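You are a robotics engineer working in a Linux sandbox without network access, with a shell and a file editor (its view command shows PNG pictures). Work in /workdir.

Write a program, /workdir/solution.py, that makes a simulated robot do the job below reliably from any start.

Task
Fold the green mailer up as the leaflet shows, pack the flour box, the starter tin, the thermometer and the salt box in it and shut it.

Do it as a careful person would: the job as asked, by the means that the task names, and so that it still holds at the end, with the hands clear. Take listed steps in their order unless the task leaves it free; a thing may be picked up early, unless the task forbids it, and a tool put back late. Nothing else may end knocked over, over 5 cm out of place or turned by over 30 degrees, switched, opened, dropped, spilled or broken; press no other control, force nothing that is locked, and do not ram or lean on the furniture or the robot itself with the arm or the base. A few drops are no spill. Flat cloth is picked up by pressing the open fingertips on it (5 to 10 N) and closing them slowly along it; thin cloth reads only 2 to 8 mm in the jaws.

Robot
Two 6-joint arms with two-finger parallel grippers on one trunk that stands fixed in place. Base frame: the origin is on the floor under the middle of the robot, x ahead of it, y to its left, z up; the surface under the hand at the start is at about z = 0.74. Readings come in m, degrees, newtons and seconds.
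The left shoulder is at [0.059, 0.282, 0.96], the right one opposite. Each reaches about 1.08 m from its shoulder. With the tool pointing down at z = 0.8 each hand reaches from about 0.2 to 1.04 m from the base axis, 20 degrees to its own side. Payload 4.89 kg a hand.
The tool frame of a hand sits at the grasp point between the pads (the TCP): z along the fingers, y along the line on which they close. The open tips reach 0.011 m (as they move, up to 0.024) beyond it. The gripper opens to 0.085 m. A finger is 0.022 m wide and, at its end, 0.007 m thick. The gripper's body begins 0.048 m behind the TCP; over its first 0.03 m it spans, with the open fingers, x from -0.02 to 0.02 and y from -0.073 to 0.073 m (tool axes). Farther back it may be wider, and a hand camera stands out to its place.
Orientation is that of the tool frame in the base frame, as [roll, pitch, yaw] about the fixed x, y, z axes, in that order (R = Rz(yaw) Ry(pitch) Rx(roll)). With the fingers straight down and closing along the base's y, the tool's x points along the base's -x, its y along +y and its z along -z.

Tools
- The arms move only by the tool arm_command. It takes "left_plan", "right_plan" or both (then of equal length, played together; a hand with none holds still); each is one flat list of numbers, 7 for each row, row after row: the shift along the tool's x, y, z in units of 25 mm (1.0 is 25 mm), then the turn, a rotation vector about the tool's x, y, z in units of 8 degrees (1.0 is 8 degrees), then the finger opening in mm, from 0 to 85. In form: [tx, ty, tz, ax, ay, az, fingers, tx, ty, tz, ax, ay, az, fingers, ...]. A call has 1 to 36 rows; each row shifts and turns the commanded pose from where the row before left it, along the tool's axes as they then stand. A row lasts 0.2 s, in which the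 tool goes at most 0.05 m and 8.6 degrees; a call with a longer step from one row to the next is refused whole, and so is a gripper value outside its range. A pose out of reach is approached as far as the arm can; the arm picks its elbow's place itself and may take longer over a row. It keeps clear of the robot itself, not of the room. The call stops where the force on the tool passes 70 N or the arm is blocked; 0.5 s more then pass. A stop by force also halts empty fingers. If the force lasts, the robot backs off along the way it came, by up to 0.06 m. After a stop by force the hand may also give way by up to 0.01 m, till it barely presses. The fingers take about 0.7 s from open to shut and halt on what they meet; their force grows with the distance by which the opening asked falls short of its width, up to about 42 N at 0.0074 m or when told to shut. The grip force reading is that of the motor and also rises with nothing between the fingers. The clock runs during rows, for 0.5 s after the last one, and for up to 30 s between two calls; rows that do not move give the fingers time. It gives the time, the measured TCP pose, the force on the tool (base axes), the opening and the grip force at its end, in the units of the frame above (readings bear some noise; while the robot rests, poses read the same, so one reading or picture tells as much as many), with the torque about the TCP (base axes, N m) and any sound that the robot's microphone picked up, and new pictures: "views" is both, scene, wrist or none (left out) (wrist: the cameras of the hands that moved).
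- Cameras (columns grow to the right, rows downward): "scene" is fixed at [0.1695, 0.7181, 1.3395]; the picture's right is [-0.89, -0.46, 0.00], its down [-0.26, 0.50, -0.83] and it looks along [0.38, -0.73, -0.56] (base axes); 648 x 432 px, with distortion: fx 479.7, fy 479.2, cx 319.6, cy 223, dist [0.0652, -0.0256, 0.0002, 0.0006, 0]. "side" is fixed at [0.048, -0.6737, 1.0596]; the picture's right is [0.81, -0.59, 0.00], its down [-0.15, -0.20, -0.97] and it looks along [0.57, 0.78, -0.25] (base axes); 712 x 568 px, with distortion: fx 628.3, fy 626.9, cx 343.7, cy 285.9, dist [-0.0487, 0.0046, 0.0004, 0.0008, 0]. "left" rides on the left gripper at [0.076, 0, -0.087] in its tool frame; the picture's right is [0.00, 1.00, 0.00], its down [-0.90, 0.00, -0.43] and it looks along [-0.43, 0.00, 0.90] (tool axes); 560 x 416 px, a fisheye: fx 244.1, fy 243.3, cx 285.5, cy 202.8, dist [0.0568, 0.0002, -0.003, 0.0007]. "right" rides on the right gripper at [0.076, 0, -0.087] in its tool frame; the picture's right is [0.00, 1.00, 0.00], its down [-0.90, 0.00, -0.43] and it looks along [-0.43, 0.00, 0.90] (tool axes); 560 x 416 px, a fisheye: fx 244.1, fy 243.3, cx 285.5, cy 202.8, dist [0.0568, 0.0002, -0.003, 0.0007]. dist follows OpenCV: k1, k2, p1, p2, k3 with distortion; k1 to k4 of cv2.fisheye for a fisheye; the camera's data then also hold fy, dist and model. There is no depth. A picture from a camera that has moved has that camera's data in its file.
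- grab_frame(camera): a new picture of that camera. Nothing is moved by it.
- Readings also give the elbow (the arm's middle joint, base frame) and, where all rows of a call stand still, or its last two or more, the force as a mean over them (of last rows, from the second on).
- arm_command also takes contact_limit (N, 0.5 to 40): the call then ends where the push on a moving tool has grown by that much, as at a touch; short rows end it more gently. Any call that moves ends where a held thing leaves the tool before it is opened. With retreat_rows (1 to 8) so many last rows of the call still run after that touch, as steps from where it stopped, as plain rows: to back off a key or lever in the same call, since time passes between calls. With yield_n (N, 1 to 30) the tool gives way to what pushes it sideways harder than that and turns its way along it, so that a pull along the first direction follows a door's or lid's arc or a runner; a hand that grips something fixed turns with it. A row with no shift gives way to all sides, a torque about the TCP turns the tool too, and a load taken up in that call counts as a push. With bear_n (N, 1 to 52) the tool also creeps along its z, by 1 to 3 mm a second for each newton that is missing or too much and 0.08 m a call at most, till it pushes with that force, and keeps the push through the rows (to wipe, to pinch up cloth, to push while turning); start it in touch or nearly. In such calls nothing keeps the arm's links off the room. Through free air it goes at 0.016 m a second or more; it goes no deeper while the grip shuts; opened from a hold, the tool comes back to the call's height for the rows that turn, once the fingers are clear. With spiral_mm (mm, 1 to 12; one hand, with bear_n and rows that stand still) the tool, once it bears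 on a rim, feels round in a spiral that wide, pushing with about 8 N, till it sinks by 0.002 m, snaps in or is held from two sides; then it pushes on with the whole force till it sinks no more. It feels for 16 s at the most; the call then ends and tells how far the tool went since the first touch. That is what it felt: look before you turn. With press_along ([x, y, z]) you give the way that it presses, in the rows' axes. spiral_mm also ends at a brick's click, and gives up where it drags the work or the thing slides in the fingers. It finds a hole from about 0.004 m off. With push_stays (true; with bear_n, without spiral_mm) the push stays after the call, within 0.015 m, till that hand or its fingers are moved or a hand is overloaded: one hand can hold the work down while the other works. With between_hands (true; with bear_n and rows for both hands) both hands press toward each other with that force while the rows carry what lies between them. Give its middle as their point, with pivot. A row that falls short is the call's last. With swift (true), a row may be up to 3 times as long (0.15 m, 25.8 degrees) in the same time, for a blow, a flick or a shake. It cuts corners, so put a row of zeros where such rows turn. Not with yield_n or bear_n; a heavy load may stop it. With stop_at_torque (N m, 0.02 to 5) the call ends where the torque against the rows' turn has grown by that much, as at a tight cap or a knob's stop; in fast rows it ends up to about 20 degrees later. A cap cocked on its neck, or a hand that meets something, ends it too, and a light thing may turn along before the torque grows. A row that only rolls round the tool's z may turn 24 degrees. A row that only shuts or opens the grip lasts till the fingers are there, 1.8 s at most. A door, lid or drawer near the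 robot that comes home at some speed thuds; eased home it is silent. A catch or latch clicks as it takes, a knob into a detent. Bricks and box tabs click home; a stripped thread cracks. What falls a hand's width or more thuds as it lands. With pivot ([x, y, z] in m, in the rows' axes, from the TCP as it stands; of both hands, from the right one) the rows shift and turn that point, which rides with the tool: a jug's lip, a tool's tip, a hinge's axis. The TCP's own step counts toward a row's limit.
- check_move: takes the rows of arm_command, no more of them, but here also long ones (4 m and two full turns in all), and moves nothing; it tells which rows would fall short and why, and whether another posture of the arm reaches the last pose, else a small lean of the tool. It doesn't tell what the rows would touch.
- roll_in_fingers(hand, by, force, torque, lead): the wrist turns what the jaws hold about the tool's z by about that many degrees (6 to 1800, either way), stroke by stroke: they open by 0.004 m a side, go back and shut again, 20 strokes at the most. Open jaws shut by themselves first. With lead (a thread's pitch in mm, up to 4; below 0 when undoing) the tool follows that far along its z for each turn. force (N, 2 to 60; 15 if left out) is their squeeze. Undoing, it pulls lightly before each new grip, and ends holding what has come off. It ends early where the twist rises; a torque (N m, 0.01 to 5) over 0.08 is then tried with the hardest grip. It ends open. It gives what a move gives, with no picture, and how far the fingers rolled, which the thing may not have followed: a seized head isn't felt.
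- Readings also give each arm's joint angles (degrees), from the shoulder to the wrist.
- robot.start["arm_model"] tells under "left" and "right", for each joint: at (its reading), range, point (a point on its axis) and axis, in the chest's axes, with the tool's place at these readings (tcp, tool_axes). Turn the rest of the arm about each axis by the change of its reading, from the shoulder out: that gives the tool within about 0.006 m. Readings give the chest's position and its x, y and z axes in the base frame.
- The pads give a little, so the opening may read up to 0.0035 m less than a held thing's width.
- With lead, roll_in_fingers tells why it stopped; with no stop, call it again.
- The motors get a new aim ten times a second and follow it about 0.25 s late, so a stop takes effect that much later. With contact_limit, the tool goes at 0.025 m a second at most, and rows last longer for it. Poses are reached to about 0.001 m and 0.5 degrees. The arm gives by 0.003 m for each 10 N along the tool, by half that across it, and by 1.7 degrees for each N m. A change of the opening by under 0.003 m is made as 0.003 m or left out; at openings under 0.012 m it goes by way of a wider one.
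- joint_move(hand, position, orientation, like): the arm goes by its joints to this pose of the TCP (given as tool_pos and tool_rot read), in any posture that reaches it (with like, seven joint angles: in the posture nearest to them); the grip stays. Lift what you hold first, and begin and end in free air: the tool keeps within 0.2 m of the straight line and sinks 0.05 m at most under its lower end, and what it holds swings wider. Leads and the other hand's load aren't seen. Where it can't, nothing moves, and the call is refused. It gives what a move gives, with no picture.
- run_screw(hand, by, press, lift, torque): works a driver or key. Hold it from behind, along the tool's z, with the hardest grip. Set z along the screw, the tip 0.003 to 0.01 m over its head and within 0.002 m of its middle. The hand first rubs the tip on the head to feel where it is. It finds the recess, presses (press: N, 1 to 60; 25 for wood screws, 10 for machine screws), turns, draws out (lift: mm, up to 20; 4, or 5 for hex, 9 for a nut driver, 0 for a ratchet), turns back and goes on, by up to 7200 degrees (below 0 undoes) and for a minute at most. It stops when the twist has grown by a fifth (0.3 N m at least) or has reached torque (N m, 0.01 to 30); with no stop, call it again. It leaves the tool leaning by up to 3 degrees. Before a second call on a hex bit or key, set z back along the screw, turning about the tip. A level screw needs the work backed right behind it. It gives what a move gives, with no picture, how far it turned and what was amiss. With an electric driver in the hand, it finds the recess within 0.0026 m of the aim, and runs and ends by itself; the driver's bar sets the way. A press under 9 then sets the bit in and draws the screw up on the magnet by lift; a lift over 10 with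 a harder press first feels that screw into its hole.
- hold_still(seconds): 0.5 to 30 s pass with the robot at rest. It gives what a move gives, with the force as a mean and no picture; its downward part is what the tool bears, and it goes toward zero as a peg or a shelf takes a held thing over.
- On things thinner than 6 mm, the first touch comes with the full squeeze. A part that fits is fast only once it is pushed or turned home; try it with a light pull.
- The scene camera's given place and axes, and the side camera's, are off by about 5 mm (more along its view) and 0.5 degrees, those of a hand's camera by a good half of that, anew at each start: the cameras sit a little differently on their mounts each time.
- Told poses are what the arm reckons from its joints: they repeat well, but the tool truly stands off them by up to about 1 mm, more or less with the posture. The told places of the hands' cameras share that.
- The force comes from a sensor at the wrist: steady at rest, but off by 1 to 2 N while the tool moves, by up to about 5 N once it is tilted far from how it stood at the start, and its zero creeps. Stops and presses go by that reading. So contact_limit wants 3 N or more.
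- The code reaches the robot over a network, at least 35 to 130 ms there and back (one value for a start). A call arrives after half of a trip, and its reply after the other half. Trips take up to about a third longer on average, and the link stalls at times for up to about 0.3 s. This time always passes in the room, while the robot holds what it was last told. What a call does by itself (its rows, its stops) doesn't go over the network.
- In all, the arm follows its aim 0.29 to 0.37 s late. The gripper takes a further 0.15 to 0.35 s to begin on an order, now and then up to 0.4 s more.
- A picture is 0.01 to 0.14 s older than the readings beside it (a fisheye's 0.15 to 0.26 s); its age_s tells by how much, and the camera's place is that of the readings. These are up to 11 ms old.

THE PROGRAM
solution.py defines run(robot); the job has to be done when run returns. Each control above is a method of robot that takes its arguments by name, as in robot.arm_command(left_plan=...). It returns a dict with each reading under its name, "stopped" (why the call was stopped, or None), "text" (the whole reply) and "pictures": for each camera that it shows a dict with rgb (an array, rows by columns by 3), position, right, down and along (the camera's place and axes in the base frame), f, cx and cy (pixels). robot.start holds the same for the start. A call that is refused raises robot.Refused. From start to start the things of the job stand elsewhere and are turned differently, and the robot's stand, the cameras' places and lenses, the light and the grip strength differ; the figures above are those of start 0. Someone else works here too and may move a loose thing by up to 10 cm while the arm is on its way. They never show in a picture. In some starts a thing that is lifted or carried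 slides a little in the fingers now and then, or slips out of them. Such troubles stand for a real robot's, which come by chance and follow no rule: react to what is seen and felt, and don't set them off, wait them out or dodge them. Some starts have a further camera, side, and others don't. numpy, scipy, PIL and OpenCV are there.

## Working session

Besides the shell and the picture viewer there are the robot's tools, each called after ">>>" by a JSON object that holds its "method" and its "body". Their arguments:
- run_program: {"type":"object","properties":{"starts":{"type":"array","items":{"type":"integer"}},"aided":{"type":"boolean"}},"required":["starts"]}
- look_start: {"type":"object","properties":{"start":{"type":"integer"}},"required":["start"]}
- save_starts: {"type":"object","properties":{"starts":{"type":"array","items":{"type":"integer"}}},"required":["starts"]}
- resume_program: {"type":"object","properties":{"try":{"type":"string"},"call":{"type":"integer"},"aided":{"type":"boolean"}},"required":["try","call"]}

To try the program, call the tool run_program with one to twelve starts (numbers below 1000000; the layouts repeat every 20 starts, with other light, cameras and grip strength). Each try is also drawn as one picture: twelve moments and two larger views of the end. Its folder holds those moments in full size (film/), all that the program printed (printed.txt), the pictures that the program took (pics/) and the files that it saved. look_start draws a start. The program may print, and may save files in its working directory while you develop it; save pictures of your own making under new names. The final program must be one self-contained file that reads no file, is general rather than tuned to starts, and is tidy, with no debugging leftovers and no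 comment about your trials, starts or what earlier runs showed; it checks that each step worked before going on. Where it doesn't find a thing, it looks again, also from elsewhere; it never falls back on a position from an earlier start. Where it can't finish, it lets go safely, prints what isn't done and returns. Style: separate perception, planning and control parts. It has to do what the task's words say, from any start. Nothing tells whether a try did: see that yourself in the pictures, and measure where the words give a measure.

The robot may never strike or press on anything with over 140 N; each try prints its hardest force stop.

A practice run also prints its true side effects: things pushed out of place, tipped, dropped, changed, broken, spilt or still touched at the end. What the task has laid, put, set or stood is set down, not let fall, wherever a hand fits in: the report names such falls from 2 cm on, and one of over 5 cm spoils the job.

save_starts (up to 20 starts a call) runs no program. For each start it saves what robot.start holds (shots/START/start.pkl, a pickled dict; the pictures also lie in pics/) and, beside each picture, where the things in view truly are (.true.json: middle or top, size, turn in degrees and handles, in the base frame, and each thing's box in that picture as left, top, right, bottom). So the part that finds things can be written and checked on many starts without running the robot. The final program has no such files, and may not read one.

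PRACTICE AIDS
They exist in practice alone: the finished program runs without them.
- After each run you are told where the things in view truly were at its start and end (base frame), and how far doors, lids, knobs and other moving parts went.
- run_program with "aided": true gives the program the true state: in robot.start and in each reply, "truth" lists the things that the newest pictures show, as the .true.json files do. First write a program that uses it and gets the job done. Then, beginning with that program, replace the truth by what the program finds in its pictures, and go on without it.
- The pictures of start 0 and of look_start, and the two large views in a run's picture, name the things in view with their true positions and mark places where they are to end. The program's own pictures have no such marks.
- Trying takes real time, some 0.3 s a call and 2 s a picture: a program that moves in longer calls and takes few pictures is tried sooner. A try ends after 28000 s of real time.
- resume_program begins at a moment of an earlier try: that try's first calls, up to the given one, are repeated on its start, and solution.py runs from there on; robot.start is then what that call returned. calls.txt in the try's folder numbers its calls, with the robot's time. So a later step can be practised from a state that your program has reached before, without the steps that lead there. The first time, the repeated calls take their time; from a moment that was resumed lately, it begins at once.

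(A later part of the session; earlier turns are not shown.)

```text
truly, at the start (base frame, m): green mailer middle [0.596, 0.07, 0.741], turned -94.0 degrees; flour box middle [0.644, 0.379, 0.748], turned 33.0 degrees; green mailer inside top [0.6, 0.069, 0.743], turned -94.0 degrees; starter tin middle [0.761, 0.351, 0.749], turned -107.0 degrees; thermometer middle [0.61, -0.239, 0.748], turned -54.0 degrees; salt box middle [0.779, -0.243, 0.748], turned -149.0 degrees; green mailer left inner wall middle [0.609, 0.256, 0.741], turned to 0.0 degrees (shut 90.0, open 0.0); green mailer left wall top middle [0.607, 0.224, 0.741], turned to 0.0 degrees (shut 90.0, open 0.0); green mailer left outer wall middle [0.605, 0.192, 0.741], turned to -0.0 degrees (shut 90.0, open 0.0); green mailer left front ear middle [0.523, 0.189, 0.741], turned to -0.0 degrees (shut 90.0, open 0.0); green mailer left back ear middle [0.685, 0.177, 0.741], turned to 0.0 degrees (shut 90.0, open 0.0); green mailer front wall middle [0.514, 0.075, 0.741], turned to 0.0 degrees (shut 90.0, open 0.0); letter o block middle [0.672, -0.415, 0.753], turned -170.0 degrees; green mailer left lid wing middle [0.768, 0.161, 0.741], turned to 0.0 degrees (shut 90.0, open 0.0); letter h block middle [0.602, -0.425, 0.753], turned -87.0 degrees; post cap middle [0.517, 0.504, 0.746], turned -90.0 degrees
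truly, at the end (base frame, m): green mailer middle [0.601, 0.069, 0.741], turned -93.0 degrees; flour box middle [0.602, 0.104, 0.751], turned -4.0 degrees; green mailer inside top [0.605, 0.069, 0.743], turned -93.0 degrees; starter tin middle [0.601, 0.108, 0.769], turned -107.0 degrees; thermometer middle [0.597, 0.038, 0.751], turned -94.0 degrees; salt box middle [0.597, 0.037, 0.768], turned 176.0 degrees; green mailer left wall top middle [0.606, 0.159, 0.8], turned to 88.7 degrees (shut 90.0, open 0.0); green mailer right wall top middle [0.595, -0.021, 0.799], turned to 92.0 degrees (shut 90.0, open 0.0); green mailer left outer wall middle [0.606, 0.162, 0.771], turned to 89.5 degrees (shut 90.0, open 0.0); green mailer right outer wall middle [0.595, -0.024, 0.771], turned to 89.5 degrees (shut 90.0, open 0.0); green mailer right lid wing middle [0.597, -0.011, 0.777], turned to 94.6 degrees (shut 90.0, open 0.0); green mailer right back ear middle [0.625, -0.023, 0.769], turned to 89.5 degrees (shut 90.0, open 0.0); green mailer left lid wing middle [0.607, 0.149, 0.777], turned to 95.8 degrees (shut 90.0, open 0.0); green mailer left back ear middle [0.636, 0.157, 0.769], turned to 89.5 degrees (shut 90.0, open 0.0); green mailer left inner wall middle [0.606, 0.155, 0.771], turned to 90.6 degrees (shut 90.0, open 0.0); green mailer right inner wall middle [0.595, -0.017, 0.771], turned to 87.3 degrees (shut 90.0, open 0.0)
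truly, parts that move: green mailer left inner wall turns from 90 (shut) to 0 (open) degrees: 0 at the start, 0 to 110.1 on the way, 90.6 at the end; green mailer left wall top turns from 90 (shut) to 0 (open) degrees: 0 at the start, -0.8 to 98.2 on the way, 88.7 at the end; green mailer left outer wall turns from 90 (shut) to 0 (open) degrees: -0 at the start, -0 to 90.3 on the way, 89.5 at the end; green mailer left front ear turns from 90 (shut) to 0 (open) degrees: -0 at the start, -65.2 to 145.7 on the way, 89.5 at the end; green mailer left back ear turns from 90 (shut) to 0 (open) degrees: 0 at the start, -72.8 to 151.8 on the way, 89.5 at the end; green mailer front wall turns from 90 (shut) to 0 (open) degrees: 0 at the start, 0 to 158.5 on the way, 89.6 at the end; green mailer left lid wing turns from 90 (shut) to 0 (open) degrees: 0 at the start, 0 to 159.9 on the way, 95.8 at the end; green mailer right inner wall turns from 90 (shut) to 0 (open) degrees: 0 at the start, 0 to 110.5 on the way, 87.3 at the end
The mailer is folded, packed and shut.

start 503: the program ran to its end; ended at 798 s after 388 calls; force stops 0; side effects: none; picture: runs/078_start503/film.png
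truly, at the start (base frame, m): green mailer middle [0.565, 0.069, 0.741], turned -104.0 degrees; flour box middle [0.829, 0.209, 0.748], turned -154.0 degrees; green mailer inside top [0.569, 0.068, 0.743], turned -104.0 degrees; starter tin middle [0.522, 0.322, 0.749], turned -66.0 degrees; thermometer middle [0.686, -0.211, 0.748], turned -141.0 degrees; salt box middle [0.548, -0.249, 0.748], turned -168.0 degrees; green mailer left inner wall middle [0.61, 0.251, 0.741], turned to 0.0 degrees (shut 90.0, open 0.0); green mailer left wall top middle [0.602, 0.22, 0.741], turned to 0.0 degrees (shut 90.0, open 0.0); green mailer left front ear middle [0.513, 0.199, 0.741], turned to -0.0 degrees (shut 90.0, open 0.0); green mailer right inner wall middle [0.521, -0.112, 0.741], turned to 0.0 degrees (shut 90.0, open 0.0); green mailer right back ear middle [0.617, -0.061, 0.741], turned to 0.0 degrees (shut 90.0, open 0.0); green mailer left outer wall middle [0.595, 0.188, 0.741], turned to -0.0 degrees (shut 90.0, open 0.0); green mailer right wall top middle [0.528, -0.081, 0.741], turned to 0.0 degrees (shut 90.0, open 0.0); green mailer right lid wing middle [0.701, -0.07, 0.741], turned to 0.0 degrees (shut 90.0, open 0.0); green mailer right outer wall middle [0.536, -0.05, 0.741], turned to -0.0 degrees (shut 90.0, open 0.0); green mailer left back ear middle [0.672, 0.16, 0.741], turned to 0.0 degrees (shut 90.0, open 0.0)
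truly, at the end (base frame, m): green mailer middle [0.591, 0.007, 0.741], turned -96.0 degrees; flour box middle [0.595, 0.04, 0.751], turned 174.0 degrees; green mailer inside top [0.595, 0.007, 0.743], turned -96.0 degrees; starter tin middle [0.596, 0.044, 0.769], turned -67.0 degrees; thermometer middle [0.591, -0.024, 0.751], turned 175.0 degrees; salt box middle [0.59, -0.025, 0.768], turned 174.0 degrees; green mailer right wall top middle [0.582, -0.083, 0.799], turned to 92.1 degrees (shut 90.0, open 0.0); green mailer left wall top middle [0.6, 0.097, 0.799], turned to 91.3 degrees (shut 90.0, open 0.0); green mailer right outer wall middle [0.582, -0.086, 0.771], turned to 89.5 degrees (shut 90.0, open 0.0); green mailer left outer wall middle [0.6, 0.1, 0.771], turned to 89.5 degrees (shut 90.0, open 0.0); green mailer right back ear middle [0.612, -0.086, 0.769], turned to 89.5 degrees (shut 90.0, open 0.0); green mailer right lid wing middle [0.585, -0.072, 0.776], turned to 96.5 degrees (shut 90.0, open 0.0); green mailer left back ear middle [0.63, 0.094, 0.769], turned to 89.5 degrees (shut 90.0, open 0.0); green mailer right inner wall middle [0.583, -0.079, 0.771], turned to 87.2 degrees (shut 90.0, open 0.0); green mailer left lid wing middle [0.6, 0.086, 0.776], turned to 95.3 degrees (shut 90.0, open 0.0); green mailer left inner wall middle [0.6, 0.093, 0.771], turned to 87.9 degrees (shut 90.0, open 0.0)
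truly, parts that move: green mailer left inner wall turns from 90 (shut) to 0 (open) degrees: 0 at the start, 0 to 110.4 on the way, 87.9 at the end; green mailer left wall top turns from 90 (shut) to 0 (open) degrees: 0 at the start, -0.8 to 98.3 on the way, 91.3 at the end; green mailer left front ear turns from 90 (shut) to 0 (open) degrees: -0 at the start, -68.7 to 147.4 on the way, 89.5 at the end; green mailer right inner wall turns from 90 (shut) to 0 (open) degrees: 0 at the start, 0 to 111.1 on the way, 87.2 at the end; green mailer right back ear turns from 90 (shut) to 0 (open) degrees: 0 at the start, -75.3 to 151.6 on the way, 89.5 at the end; green mailer left outer wall turns from 90 (shut) to 0 (open) degrees: -0 at the start, -0 to 90.3 on the way, 89.5 at the end; green mailer right wall top turns from 90 (shut) to 0 (open) degrees: 0 at the start, 0 to 99.2 on the way, 92.1 at the end; green mailer right lid wing turns from 90 (shut) to 0 (open) degrees: 0 at the start, 0 to 162.1 on the way, 96.5 at the end
The mailer is folded, packed and shut.
```

```bash
cd /workdir && ls && wc -l src/*.py
```

```text
aa
dev
dry
lg
mk
nt
old
pics
runs
shots
sm
solution.py
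src
start0
tmp
  615 src/control.py
  196 src/geo.py
  348 src/plan.py
  324 src/see.py
 1483 total
```

```bash
cd /workdir && cat src/control.py
```

```text
# ---------------------------------------------------------------- control

class Failed(Exception):
    """A step did not go as planned."""


# A thing in a hand, and the pose in the base frame in which it was taken.
Load = namedtuple('Load', 'side item taken')


class Hands:
    """Moves the arms through poses in the base frame and reads their sensors."""

    def __init__(self, robot):
        self.robot, self.reply = robot, robot.start
        self.aim = {side: self.pose(side) for side in HAND}
        self.eyes = {side: Eye(robot.start['pictures'][hand]) for side, hand in HAND.items()}
        self.bearing, self.load, self.clicks = None, None, 0

    def call(self, tool, **arguments):
        try:
            self.reply = getattr(self.robot, tool)(**arguments)
        except self.robot.Refused as refusal:
            raise Failed(f'the robot refused a move: {refusal}')
        self.clicks += sum(line.count('click') for line in self.reply['text'].splitlines() if line.startswith('heard'))

    def pose(self, side):
        position, angles, opening = (self.reply[f'{HAND[side]}_{name}'] for name in ('tool_pos', 'tool_rot', 'opening'))
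        return V(*position) * 1000, Rotation.from_euler('xyz', angles, degrees=True).as_matrix(), min(opening * 1000, 85)

    def force(self, side):
        return V(*self.reply[f'{HAND[side]}_contact_force'])

    def grips(self, side, width, tolerance):
        return abs(self.pose(side)[2] - width) < tolerance and self.reply[f'{HAND[side]}_gripper_force'] > 6

    def rest(self, seconds=0.5):
        self.call('hold_still', seconds=seconds)

    def adopt(self, side):
        """Takes the measured pose for the commanded one."""
        self.aim[side] = *self.pose(side)[:2], self.aim[side][2]

    def settle(self):
        """Lets the free hands come to rest, and takes up any drift between their commanded and measured poses."""
        self.rest()
        for side in HAND:
            if side != self.bearing and max(separation(self.aim[side], self.pose(side)) / (2.2, 1.5)) > 1:
                self.adopt(side)

    def view(self, side, picture=None):
        picture = picture or self.robot.grab_frame(camera=HAND[side])['pictures'][HAND[side]]
        return View(picture, self.eyes[side], self.pose(side), self.pose(-side))

    def plans(self, paths):
        """The arguments that ask the robot for these paths."""
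        def rows(path):
            return [float(number) for (p, R, _), (q, Q, gap) in zip(path, path[1:])
                    for number in (*((q - p) @ R / 25), *(rotation_vector(R.T @ Q) / 8), np.clip(gap, 0, 85))]
        return {f'{HAND[side]}_plan': rows([self.aim[side], *path]) for side, path in paths.items()}

    def reaches(self, side, path):
        return 'short' not in self.robot.check_move(**self.plans({side: path}))['text']

    def move(self, paths, step=40, **options):
        """Takes each hand through its list of poses, in time with the other; tells whether a touch ended the move."""
        paths = in_rows(self.aim, paths, step)
        for _ in range(40):
            before = dict(self.aim)
            self.call('arm_command', **self.plans({side: path[:36] for side, path in paths.items()}), **options)
            self.aim.update({side: path[:36][-1] for side, path in paths.items()})
            stop, short = self.reply['stopped'], 'out of reach' in self.reply['text']
            for side in HAND if stop else paths if short else ():
                self.adopt(side)
            if self.load and not self.grips(self.load.side, self.load.item.width, 4):
                self.load = None
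                raise Failed('the thing left the fingers')
            if short:
                raise Failed('a pose is out of reach')
            if stop and 'left the tool' not in stop:
                if 'contact_limit' in options:
                    return True
                raise Failed(f'the arm was stopped: {stop}')
            paths = {side: path[int(re.search(r'row (\d+)', stop)[1]) - 1 if stop else 36:] for side, path in paths.items()}
            if not all(paths.values()):
                return False
            if stop:
                held = {side: [before[side]] for side in HAND if side not in paths and side != self.bearing}
                paths = in_rows(self.aim, {**held, **paths}, step)
        raise Failed('the arm keeps being stopped')

    def bear(self, side, force):
        """Presses straight down from where the hand is, and keeps that up until the hand is moved."""
        self.call('arm_command', **self.plans({side: [self.aim[side]] * 6}), bear_n=force, push_stays=True,
                  press_along=(-self.aim[side][1][2]).tolist())
        self.adopt(side)
        self.bearing = side
        if self.force(side)[2] < 0.6 * force:
            raise Failed('the hold did not take')


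class Job:
    """The steps of the task. The lead hand is the one on whose side the lid lies nearer to the robot."""

    def __init__(self, robot):
        self.hands, self.mailer = Hands(robot), Mailer(560, 0, 0)
        self.lead, self.views, self.things, self.pinching, self.taken_over_wall, self.done = 1, [], {}, set(), set(), set()

    # ---- moving about

    def move(self, paths, **options):
        return self.hands.move({side: [self.mailer.to_base(pose) for pose in path] for side, path in paths.items()}, **options)

    def go(self, side, *poses, **options):
        return self.move({side: poses}, **options)

    def aim(self, side):
        return self.mailer.from_base(self.hands.aim[side])

    def force(self, side):
        return self.hands.force(side) @ self.mailer.axes

    def approach(self, side, *poses):
        self.go(side, beside(side, poses[0]), *poses)

    def lower(self, side, pose, limit=6):
        if self.go(side, pose, contact_limit=limit):
            raise Failed('something is in the way')

    def withdraw(self, side):
        """Draws a hand that is still at work back along its fingers."""
        if self.hands.bearing == side:
            self.go(side, shifted(self.aim(side), z=12), step=4)
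            self.hands.bearing = None
        elif side in self.pinching:
            self.unpinch(side)
        pose = self.aim(side)
        if pose[0][2] < 130:
            try:
                self.go(side, backed(pose, min(130 - pose[0][2], 90) / max(-pose[1][2, 2], 0.7)))
            except Failed:
                self.go(side, shifted(self.aim(side), z=60))

    def park(self):
        for side in sorted(HAND, key=lambda side: side == self.hands.bearing or side in self.pinching):
            self.withdraw(side)
        paths = {side: [beside(side, self.aim(side)), look_pose(side, self.mailer.place['yaw'])] for side in HAND}
        if self.hands.load:
            side = self.hands.load.side
            paths[side][1] = opened(paths[side][1], self.aim(side)[2])
        self.move({side: path for side, path in paths.items() if max(separation(self.aim(side), path[-1])) > 4}
                  or {self.lead: [self.aim(self.lead)]})
        self.hands.settle()

    # ---- looking

    def find_mailer(self):
        """Finds the flat blank, and from views of it the errors of the cameras' mounts."""
        views = [self.hands.view(side, self.hands.reply['pictures'][hand]) for side, hand in HAND.items()]
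        self.seek(views)
        for _ in range(3):
            self.lead = 1 if self.mailer.place['yaw'] >= 0 else -1
            self.look()
            felt_at = self.mailer.origin
            self.feel_height(-self.lead)
            self.look()
            for view in self.views:
                view.eye.table_colour = table_colour(view, self.mailer)
            views = [self.hands.view(side, view.picture) for side, view in zip(HAND, self.views)]
            for side in HAND:
                self.go(side, overhead_pose(side))
                self.hands.settle()
                views.append(self.hands.view(side))
                self.park()
            if min(fit(views, self.mailer, cameras=True)) > 0.4 and np.linalg.norm(self.mailer.origin - felt_at) < 25:
                self.note_things(views)
                return self.look()
            for eye in self.hands.eyes.values():
                eye.error[:] = 0
        raise Failed('the views of the blank do not agree')

    def feel_height(self, side):
        """Learns the table's height by touching the flat blank."""
        pose = at_front_edge(side, (80, CARD), (80, CARD))
        self.approach(side, shifted(pose, z=70), shifted(pose, z=25))
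        self.hands.rest()
        unloaded = self.force(side)[2]
        if not self.go(side, shifted(pose, z=-15), contact_limit=4):
            raise Failed('the blank was not felt')
        self.hands.rest()
        self.hands.adopt(side)
        self.mailer.place['z'] += self.aim(side)[0][2] - pose[0][2] + (self.force(side)[2] - unloaded) / STIFFNESS

    def seek(self, views):
        """Searches the table for the mailer, in these views and if need be from other places."""
        for x in (None, 450, 650):
            if x:
                self.hands.move({side: [(V(x, side * 220, TABLE + 320), attitude(0, 15), 85)] for side in HAND})
                self.hands.settle()
                views = [self.hands.view(side) for side in HAND]
            self.mailer.place.update(x=560, y=0, yaw=0)
            search(views, self.mailer, 260, 64)
            if max(fit(views, self.mailer)) > 0.35:
                return
        raise Failed('the mailer is not to be seen')

    def look(self, *doubts):
        """Takes the hands clear and brings the mailer's place and angles up to date.

        Each doubt is a list of the ways in which some creases may stand.
        """
        for _ in range(3):
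            self.park()
            self.views = [self.hands.view(side) for side in HAND]
            before = self.mailer.origin
            if locate(self.views, self.mailer, doubts) < 0.3:
                self.seek(self.views)
            elif np.linalg.norm(self.mailer.origin - before) < 25:
                return
        raise Failed('the mailer does not look as it should')

    def last_view(self, side):
        return self.views[list(HAND).index(side)]

    def sight(self, view, item, around, span):
        """The item's place and turn in the mailer's frame, sought round a point in that frame; or None."""
        found = find_item(view, item, self.mailer.origin + self.mailer.axes @ around + UP * item.height, span)
        return found and Sighting((found.centre - self.mailer.origin) @ self.mailer.axes, found.yaw - self.mailer.place['yaw'])

    def scan(self, view, item, side):
        """Like sight, for all of the table that lies on this side of the mailer."""
        return self.sight(view, item, V(620 - self.mailer.place['x'], side * 270, 0) @ self.mailer.axes, (320, 300))

    def note_things(self, views):
        """Notes where in the base frame these views show the things that are still to be packed."""
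        for item in ITEMS:
            for view in views:
                found = item.name not in self.done and view.eye is self.hands.eyes[item.side] and self.scan(view, item, item.side)
                if found:
                    self.things[item.name] = self.mailer.origin + self.mailer.axes @ found.centre

    def survey(self):
        """Notes the things' places, with a further look at the part of the table that the fingers usually hide."""
        self.move({side: [look_pose(side, self.mailer.place['yaw'], -15)] for side in HAND})
        self.hands.settle()
        self.note_things([self.hands.view(side) for side in HAND] + self.views)

    def check_place(self, side):
        """Makes sure, through this hand's camera, that the mailer is still where it was."""
        self.hands.rest()
        if displaced(self.last_view(side), self.hands.view(side), self.mailer):
            raise Failed('the mailer has been moved')

    # ---- holding

    def press(self, side, pose, force):
        self.approach(side, shifted(pose, z=80), shifted(pose, z=30))
        self.lower(side, shifted(pose, z=5))
        self.hands.bear(side, force)

    def pinch(self, side, pose):
        self.approach(side, backed(pose, 130), backed(pose, 45))
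        self.lower(side, pose)
        self.pinching.add(side)
        self.go(side, *pause(opened(pose, 0)) * 2)
        if not self.hands.grips(side, CARD, 2):
            raise Failed('the front wall is not in the jaws')
        self.check_place(-side)

    def unpinch(self, side):
        self.go(side, *pause(opened(self.aim(side), 26)))
        self.pinching.remove(side)

    def fold(self, side, stroke, **angles):
        self.approach(side, *stroke.push)
        self.hands.rest(stroke.dwell)
        self.mailer.angles.update(angles)
        self.go(side, *stroke.leave)

    # ---- folding

    def crease_front(self, push):
        side = -self.lead
        self.press(self.lead, base_hold(), 34)
        self.check_place(side)
        start = at_front_edge(side, (-7, 0), (-12, 1.3))
        self.go(side, shifted(start, -20, 20 * side, 70), *pause(shifted(start, z=8)))
        self.go(side, start, step=3)
        self.hands.rest()
        unloaded, depth = self.force(side)[0], EDGE_GIVE
        while True:
            self.go(side, edge_push(side, depth), step=2)
            missing = push - (unloaded - self.force(side)[0])
            if missing < 0.7:
                break
            depth += max((missing + 0.3) / STIFFNESS, 0.7)
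            if depth > 16:
                self.mailer.place['z'] -= 0.5
                raise Failed('the edge of the front wall was not felt')
        handover, lift, way_out = scoop_path(side, depth)
        self.go(side, *handover, step=1.5)
        self.go(side, *lift)
        self.mailer.angles['front'] = 34
        self.go(side, *way_out)

    def crease_back(self):
        holder = self.lead
        self.press(holder, back_hold(holder), 22)
        self.check_place(-holder)
        self.fold(-holder, base_stroke(-holder, self.mailer.angles['front']), base=45, back=45)
        self.withdraw(holder)
        self.hands.settle()
        self.mailer.angles.update(base=0, back=38)
        self.go(holder, *base_down(holder))

    def raise_wall(self, wall, side, plan):
        self.press(-side, flap_hold(-side), 34)
        self.check_place(side)
        self.fold(side, plan(side, self.mailer.angles[wall]), **{wall: 95}, **{f'{hand} {wall} ear': -38 for hand in HAND.values()})

    def slide(self, side, grip, *wanted):
        """Takes the mailer by its front wall and slides it to a handier place, if there is one; the other hand goes along."""
        goal = handier_place(self.mailer, list(self.things.values()), wanted)
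        if goal is not None:
            self.park()
            self.pinch(side, grip)
            now = [self.mailer.place[key] for key in ('x', 'y', 'yaw')]
            self.hands.move({hand: [Mailer(*place).to_base(pose) for place in np.linspace(now, goal, 16)[1:]]
                             for hand, pose in ((side, opened(grip, 0)), (-side, self.aim(-side)))})
            self.mailer.place.update(zip(('x', 'y', 'yaw'), goal))

    def slide_into_reach(self):
        self.survey()
        self.slide(-self.lead, wall_grip(-self.lead, 44))
        self.done.add('slide')

    def fold_ears(self, side):
        self.pinch(-side, wall_grip(-side, 44))
        for wall in ('back', 'front'):
            name = f'{HAND[side]} {wall} ear'
            if self.mailer.angles[name] < 60:
                self.fold(side, ear_stroke(side, wall), **{name: 80})

    def right_back_wall(self):
        self.pinch(-self.lead, wall_grip(-self.lead, 44))
        self.fold(self.lead, upright_stroke(self.lead, self.mailer.angles['back']), back=91)

    def get_under_side_flap(self, side):
        """Tips the mailer by its front wall for as long as the other hand takes to get under the flap."""
        *way_in, under = under_side_flap(side)
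        self.approach(side, way_in[0])
        self.move({-side: [wall_grip(-side, 0, roll) for roll in (5, 10, 14)], side: way_in})
        blocked = self.go(side, under, step=3, contact_limit=4)
        if blocked:
            self.go(side, way_in[-1])
        self.go(-side, *(wall_grip(-side, 0, roll) for roll in (10, 5, 0)))
        if blocked or self.force(-side)[2] > 12:
            raise Failed('the side flap did not come up')

    def roll_side_wall(self, side):
        outer = self.mailer.angles[f'{HAND[side]} outer']
        self.pinch(-side, wall_grip(-side, 44))
        if outer < 25:
            self.get_under_side_flap(side)
            self.go(side, *side_wall_path(side))
        else:
            self.fold(side, top_strip_stroke(side, outer))
            self.go(side, *sprung_wall_path(side))
        self.go(side, astride_side_wall(side, 42, 22), step=5)
        self.latch_side_wall(side)

    def latch_side_wall(self, side):
        """Squeezes the rolled wall flat and slides down it, which draws its tabs into their slots; then presses it home."""
        self.hands.clicks = 0
        for gap in (8, 7, 6):
            self.pinching.add(side)
            self.go(side, *squeeze_path(side, gap))
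            flat = self.hands.pose(side)[2] < 12
            if flat:
                self.go(side, shifted(self.aim(side), z=-20), step=2)
            self.unpinch(side)
            if self.hands.clicks >= 2:
                break
        if not flat:
            raise Failed('the side wall does not fold flat')
        self.withdraw(side)
        top = on_side_wall(side)
        self.go(side, *pause(shifted(top, z=20)) * 2, shifted(top, z=6))
        self.go(side, shifted(top, z=-16), *pause(shifted(top, z=-16)), shifted(top, z=6), step=2)
        if self.hands.clicks < 2:
            raise Failed('the tabs of the side wall did not click')
        self.mailer.angles.update({name: 90 for name in BUILT if name.startswith(HAND[side])})

    def fold_wing(self, side):
        self.pinch(-side, high_grip(-side, 26))
        self.fold(side, wing_stroke(side), **{f'{HAND[side]} wing': 96})

    def hold_rim(self):
        self.press(-self.lead, rim_hold(-self.lead), 32)
        self.check_place(self.lead)

    def crease_lid(self):
        down, crease = lid_down(self.lead, self.mailer.angles['lid'], self.mailer.angles['tuck'])
        self.hold_rim()
        self.approach(self.lead, *down)
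        self.go(self.lead, *crease, step=7)
        self.mailer.angles.update(lid=48, tuck=58)

    def tuck_in(self):
        start, *path = tuck_path(self.lead, self.mailer.angles['lid'], self.mailer.angles['tuck'])
        self.hold_rim()
        self.approach(self.lead, start)
        self.go(self.lead, *path, step=6)
        self.mailer.angles.update(lid=71, tuck=102)

    def press_lid_home(self):
        side = self.lead
        self.approach(side, shifted(on_lid(side), z=55))
        self.check_place(-side)
        self.go(side, shifted(on_lid(side), z=-4), step=5)
        self.hands.rest(10)
        self.mailer.angles.update(front=90, lid=90, tuck=90)
        self.go(side, shifted(on_lid(side), z=8), step=6)

    # ---- packing

    def sightings(self, side, item):
        """Looks for the item on this hand's side of the table, from one place after another."""
        view = self.last_view(side)
        for pose in (None, *search_poses(side)):
            if pose:
                self.go(side, pose)
                self.hands.rest()
                view = self.hands.view(side)
            found = self.scan(view, item, side)
            if found:
                yield found, view

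    def grasp(self, side, view, item, found):
        """Of the (yaw, lean) of the hand that take the item and that the arm reaches, the roomiest; or None."""
        period = 30 if item.round else 90 if item.length == item.width else 180
        yaws = np.arange((0 if item.round else found.yaw + 150) % period - 150, 151, period)

        def cost(way):
            yaw, lean = way
            room = self.mailer.origin + finger_room(item, found.centre, yaw) @ self.mailer.axes.T
            free = min(clearance(shifted(pick_pose(item, found.centre, *way), z=z), self.mailer) for z in (0, 55, 110))
            return clutter(view, room) + max(0, 25 - free) / 40 + (yaw / 400) ** 2 + 0.7 * (lean != PACKING_LEAN)

        for way in sorted(((yaw, lean) for yaw in yaws for lean in (PACKING_LEAN, 0)), key=cost):
            pose = pick_pose(item, found.centre, *way)
            if self.hands.reaches(side, [self.mailer.to_base(shifted(pose, x, 0, z)) for x, z in ((0, 110), (-5, 0))]):
                return way
        return None

    def close_in(self, side, item, found, view):
        """Comes down over a sighting, looking again on the way; gives the grasp, or None if the item can't be had there."""
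        way = self.grasp(side, view, item, found)
        if not way:
            return None
        for height, span in ((110, 25), (55, 8)):
            self.go(side, shifted(pick_pose(item, found.centre, *way), z=height))
            self.hands.rest()
            view = self.hands.view(side)
            found = self.sight(view, item, found.centre, span)
            if found and height > 100:
                way = self.grasp(side, view, item, found)
            if not (found and way):
                self.go(side, shifted(self.aim(side), z=200 - height))
                return None
        return pick_pose(item, found.centre, *way)

    def confirmed(self, side, item, found):
        """Whether a look from a little further on shows the item at the same place."""
        self.go(side, shifted(self.aim(side), 30, 0, 30))
        self.hands.rest()
        return self.sight(self.hands.view(side), item, found.centre, 12) is not None

    def make_room(self, side, item, found):
        """Lets the other hand slide the mailer away from an item on this hand's side."""
        self.note_things(self.views)
        self.things[item.name] = self.mailer.origin + self.mailer.axes @ found.centre
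        self.slide(-side, high_grip(-side, 26), self.things[item.name])

    def pick(self, side, item):
        """Takes the item from this hand's side of the table; tells whether it was there."""
        for found, view in self.sightings(side, item):
            if crowding(found.centre) <= 0:
                pose = self.close_in(side, item, found, view)
                if pose:
                    break
            elif self.confirmed(side, item, found):
                self.make_room(side, item, found)
                raise Failed(f'the {item.name} stands too close to the mailer')
        else:
            return False
        self.things.pop(item.name, None)
        self.go(side, shifted(pose, z=30))
        self.lower(side, pose)
        self.go(side, *pause(opened(pose, item.width - 5)) * 2)
        if not self.hands.grips(side, item.width, 4):
            self.go(side, *pause(pose))
            raise Failed(f'the {item.name} is not in the jaws')
        self.hands.load = Load(side, item, self.hands.aim[side])
        self.go(side, *carry_path(side, self.aim(side), place_pose(item)))
        return True

    def set_down(self, pose):
        """Lowers the load toward this pose until it touches, and lets go of it."""
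        side, item, _ = self.hands.load
        if not self.go(side, shifted(pose, z=-22), contact_limit=3) or self.aim(side)[0][2] > pose[0][2] + 17:
            raise Failed(f'the {item.name} does not come to rest where it should')
        self.hands.load = None
        self.go(side, *pause(opened(self.aim(side), item.width + 5)) * 2)
        self.go(side, shifted(self.aim(side), z=90))

    def pack(self, item):
        if not self.hands.load and not self.pick(item.side, item):
            if item.name in self.taken_over_wall:
                return self.done.add(item.name)
            if not self.pick(-item.side, item):
                raise Failed(f'the {item.name} is not to be seen within reach')
        side, place = self.hands.load.side, place_pose(item)
        self.go(side, by_wall(side, place, 66))
        self.check_place(-side)
        self.taken_over_wall.add(item.name)
        self.go(side, by_wall(side, place, 106), shifted(place, z=106 - place[0][2]), shifted(place, z=30))
        self.set_down(place)
        self.done.add(item.name)

    def give_up(self):
        """Puts back what a hand still holds and takes both hands clear."""
        if self.hands.load:
            with suppress(Failed):
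                taken = self.mailer.from_base(self.hands.load.taken)
                self.approach(self.hands.load.side, shifted(taken, z=110), shifted(taken, z=25))
                self.set_down(taken)
        for side in HAND:
            with suppress(Failed):
                self.withdraw(side)
        with suppress(Failed):
            self.park()

    # ---- the order of things

    def achieve(self, goal, done, action, *doubts):
        """Repeats an action, each time followed by a look, until its goal is reached."""
        trouble = None
        for _ in range(5):
            if done():
                return
            try:
                trouble = action()
            except Failed as failure:
                trouble = failure
            self.look(*doubts)
        if not done():
            raise Failed(f'could not {goal}' + (f' ({trouble})' if trouble else ''))

    def bend(self, creases, least, action, *doubts):
        self.achieve(f'fold the {" and the ".join(creases)}', lambda: all(self.mailer.angles[name] >= least for name in creases),
                     action, *doubts)

    def build(self):
        def stands(name, low=0, high=110):
            return [{name: angle} for angle in range(low, high, 5)]

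        pushes = iter((11.5, 12.5, 13.5, 14.5, 15.5))
        self.bend(['front'], 20, lambda: self.crease_front(next(pushes)), stands('front'))
        tipped = [{'base': base, 'back': angle} for angle in range(0, 70, 5) for base in (0, angle)]
        self.achieve('crease the back wall', lambda: self.mailer.angles['back'] >= 22 and self.mailer.angles['base'] < 5,
                     self.crease_back, tipped, stands('front'))
        self.bend(['back'], 84, lambda: self.raise_wall('back', self.lead, back_stroke), stands('back'))
        self.bend(['front'], 80, lambda: self.raise_wall('front', self.lead, front_stroke), stands('front'))
        self.achieve('slide the mailer into reach', lambda: 'slide' in self.done, self.slide_into_reach)
        for side in (self.lead, -self.lead):
            ears = [f'{HAND[side]} {wall} ear' for wall in ('back', 'front')]
            self.bend(ears, 60, lambda: self.fold_ears(side), stands('back', 70), *([{ear: -38}, {ear: 80}] for ear in ears))
        self.bend(['back'], 86, self.right_back_wall, stands('back', 70))
        for side in (self.lead, -self.lead):
            outer, top, inner = (f'{HAND[side]} {name}' for name in ('outer', 'top', 'inner'))
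            curls = [{outer: a, top: b, inner: c} for a in range(0, 71, 10) for b, c in ((0, 0), (40, 10), (40, 60))]
            self.achieve(f'latch the {HAND[side]} side wall', lambda: self.mailer.angles[inner] == 90,
                         lambda: self.roll_side_wall(side), curls)
        self.mailer.angles['back'] = 90

    def fill(self):
        for item in ITEMS:
            self.achieve(f'pack the {item.name}', lambda: item.name in self.done, lambda: self.pack(item))
        self.achieve('slide the mailer back into reach', lambda: handier_place(self.mailer, []) is None,
                     lambda: self.slide(-self.lead, high_grip(-self.lead, 26)))

    def close(self):
        for side in (self.lead, -self.lead):
            wing = f'{HAND[side]} wing'
            self.bend([wing], 80, lambda: self.fold_wing(side), [{wing: angle} for angle in range(0, 71, 10)])
        ajar = [{'lid': lid, 'tuck': tuck} for lid in range(0, 57, 8) for tuck in (0, 30, 60)]
        ajar += [{'lid': lid, 'tuck': 175 - lid} for lid in (64, 72, 80)]
        self.bend(['tuck'], 40, self.crease_lid, ajar)
        self.bend(['lid'], 61, self.tuck_in, ajar)
        self.bend(['lid'], 84, lambda: self.press_lid_home() if self.mailer.angles['lid'] >= 61 else self.tuck_in(), ajar)


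def run(robot):
    job = Job(robot)
    stages = {'find the mailer': job.find_mailer, 'fold it up': job.build, 'pack it': job.fill, 'shut it': job.close}
    for index, stage in enumerate(stages.values()):
        try:
            stage()
        except Failed as failure:
            print(f'Stopped: {failure}. Not done: {", ".join(list(stages)[index:])}.')
            return job.give_up()
    print('The mailer is folded, packed and shut.')
```

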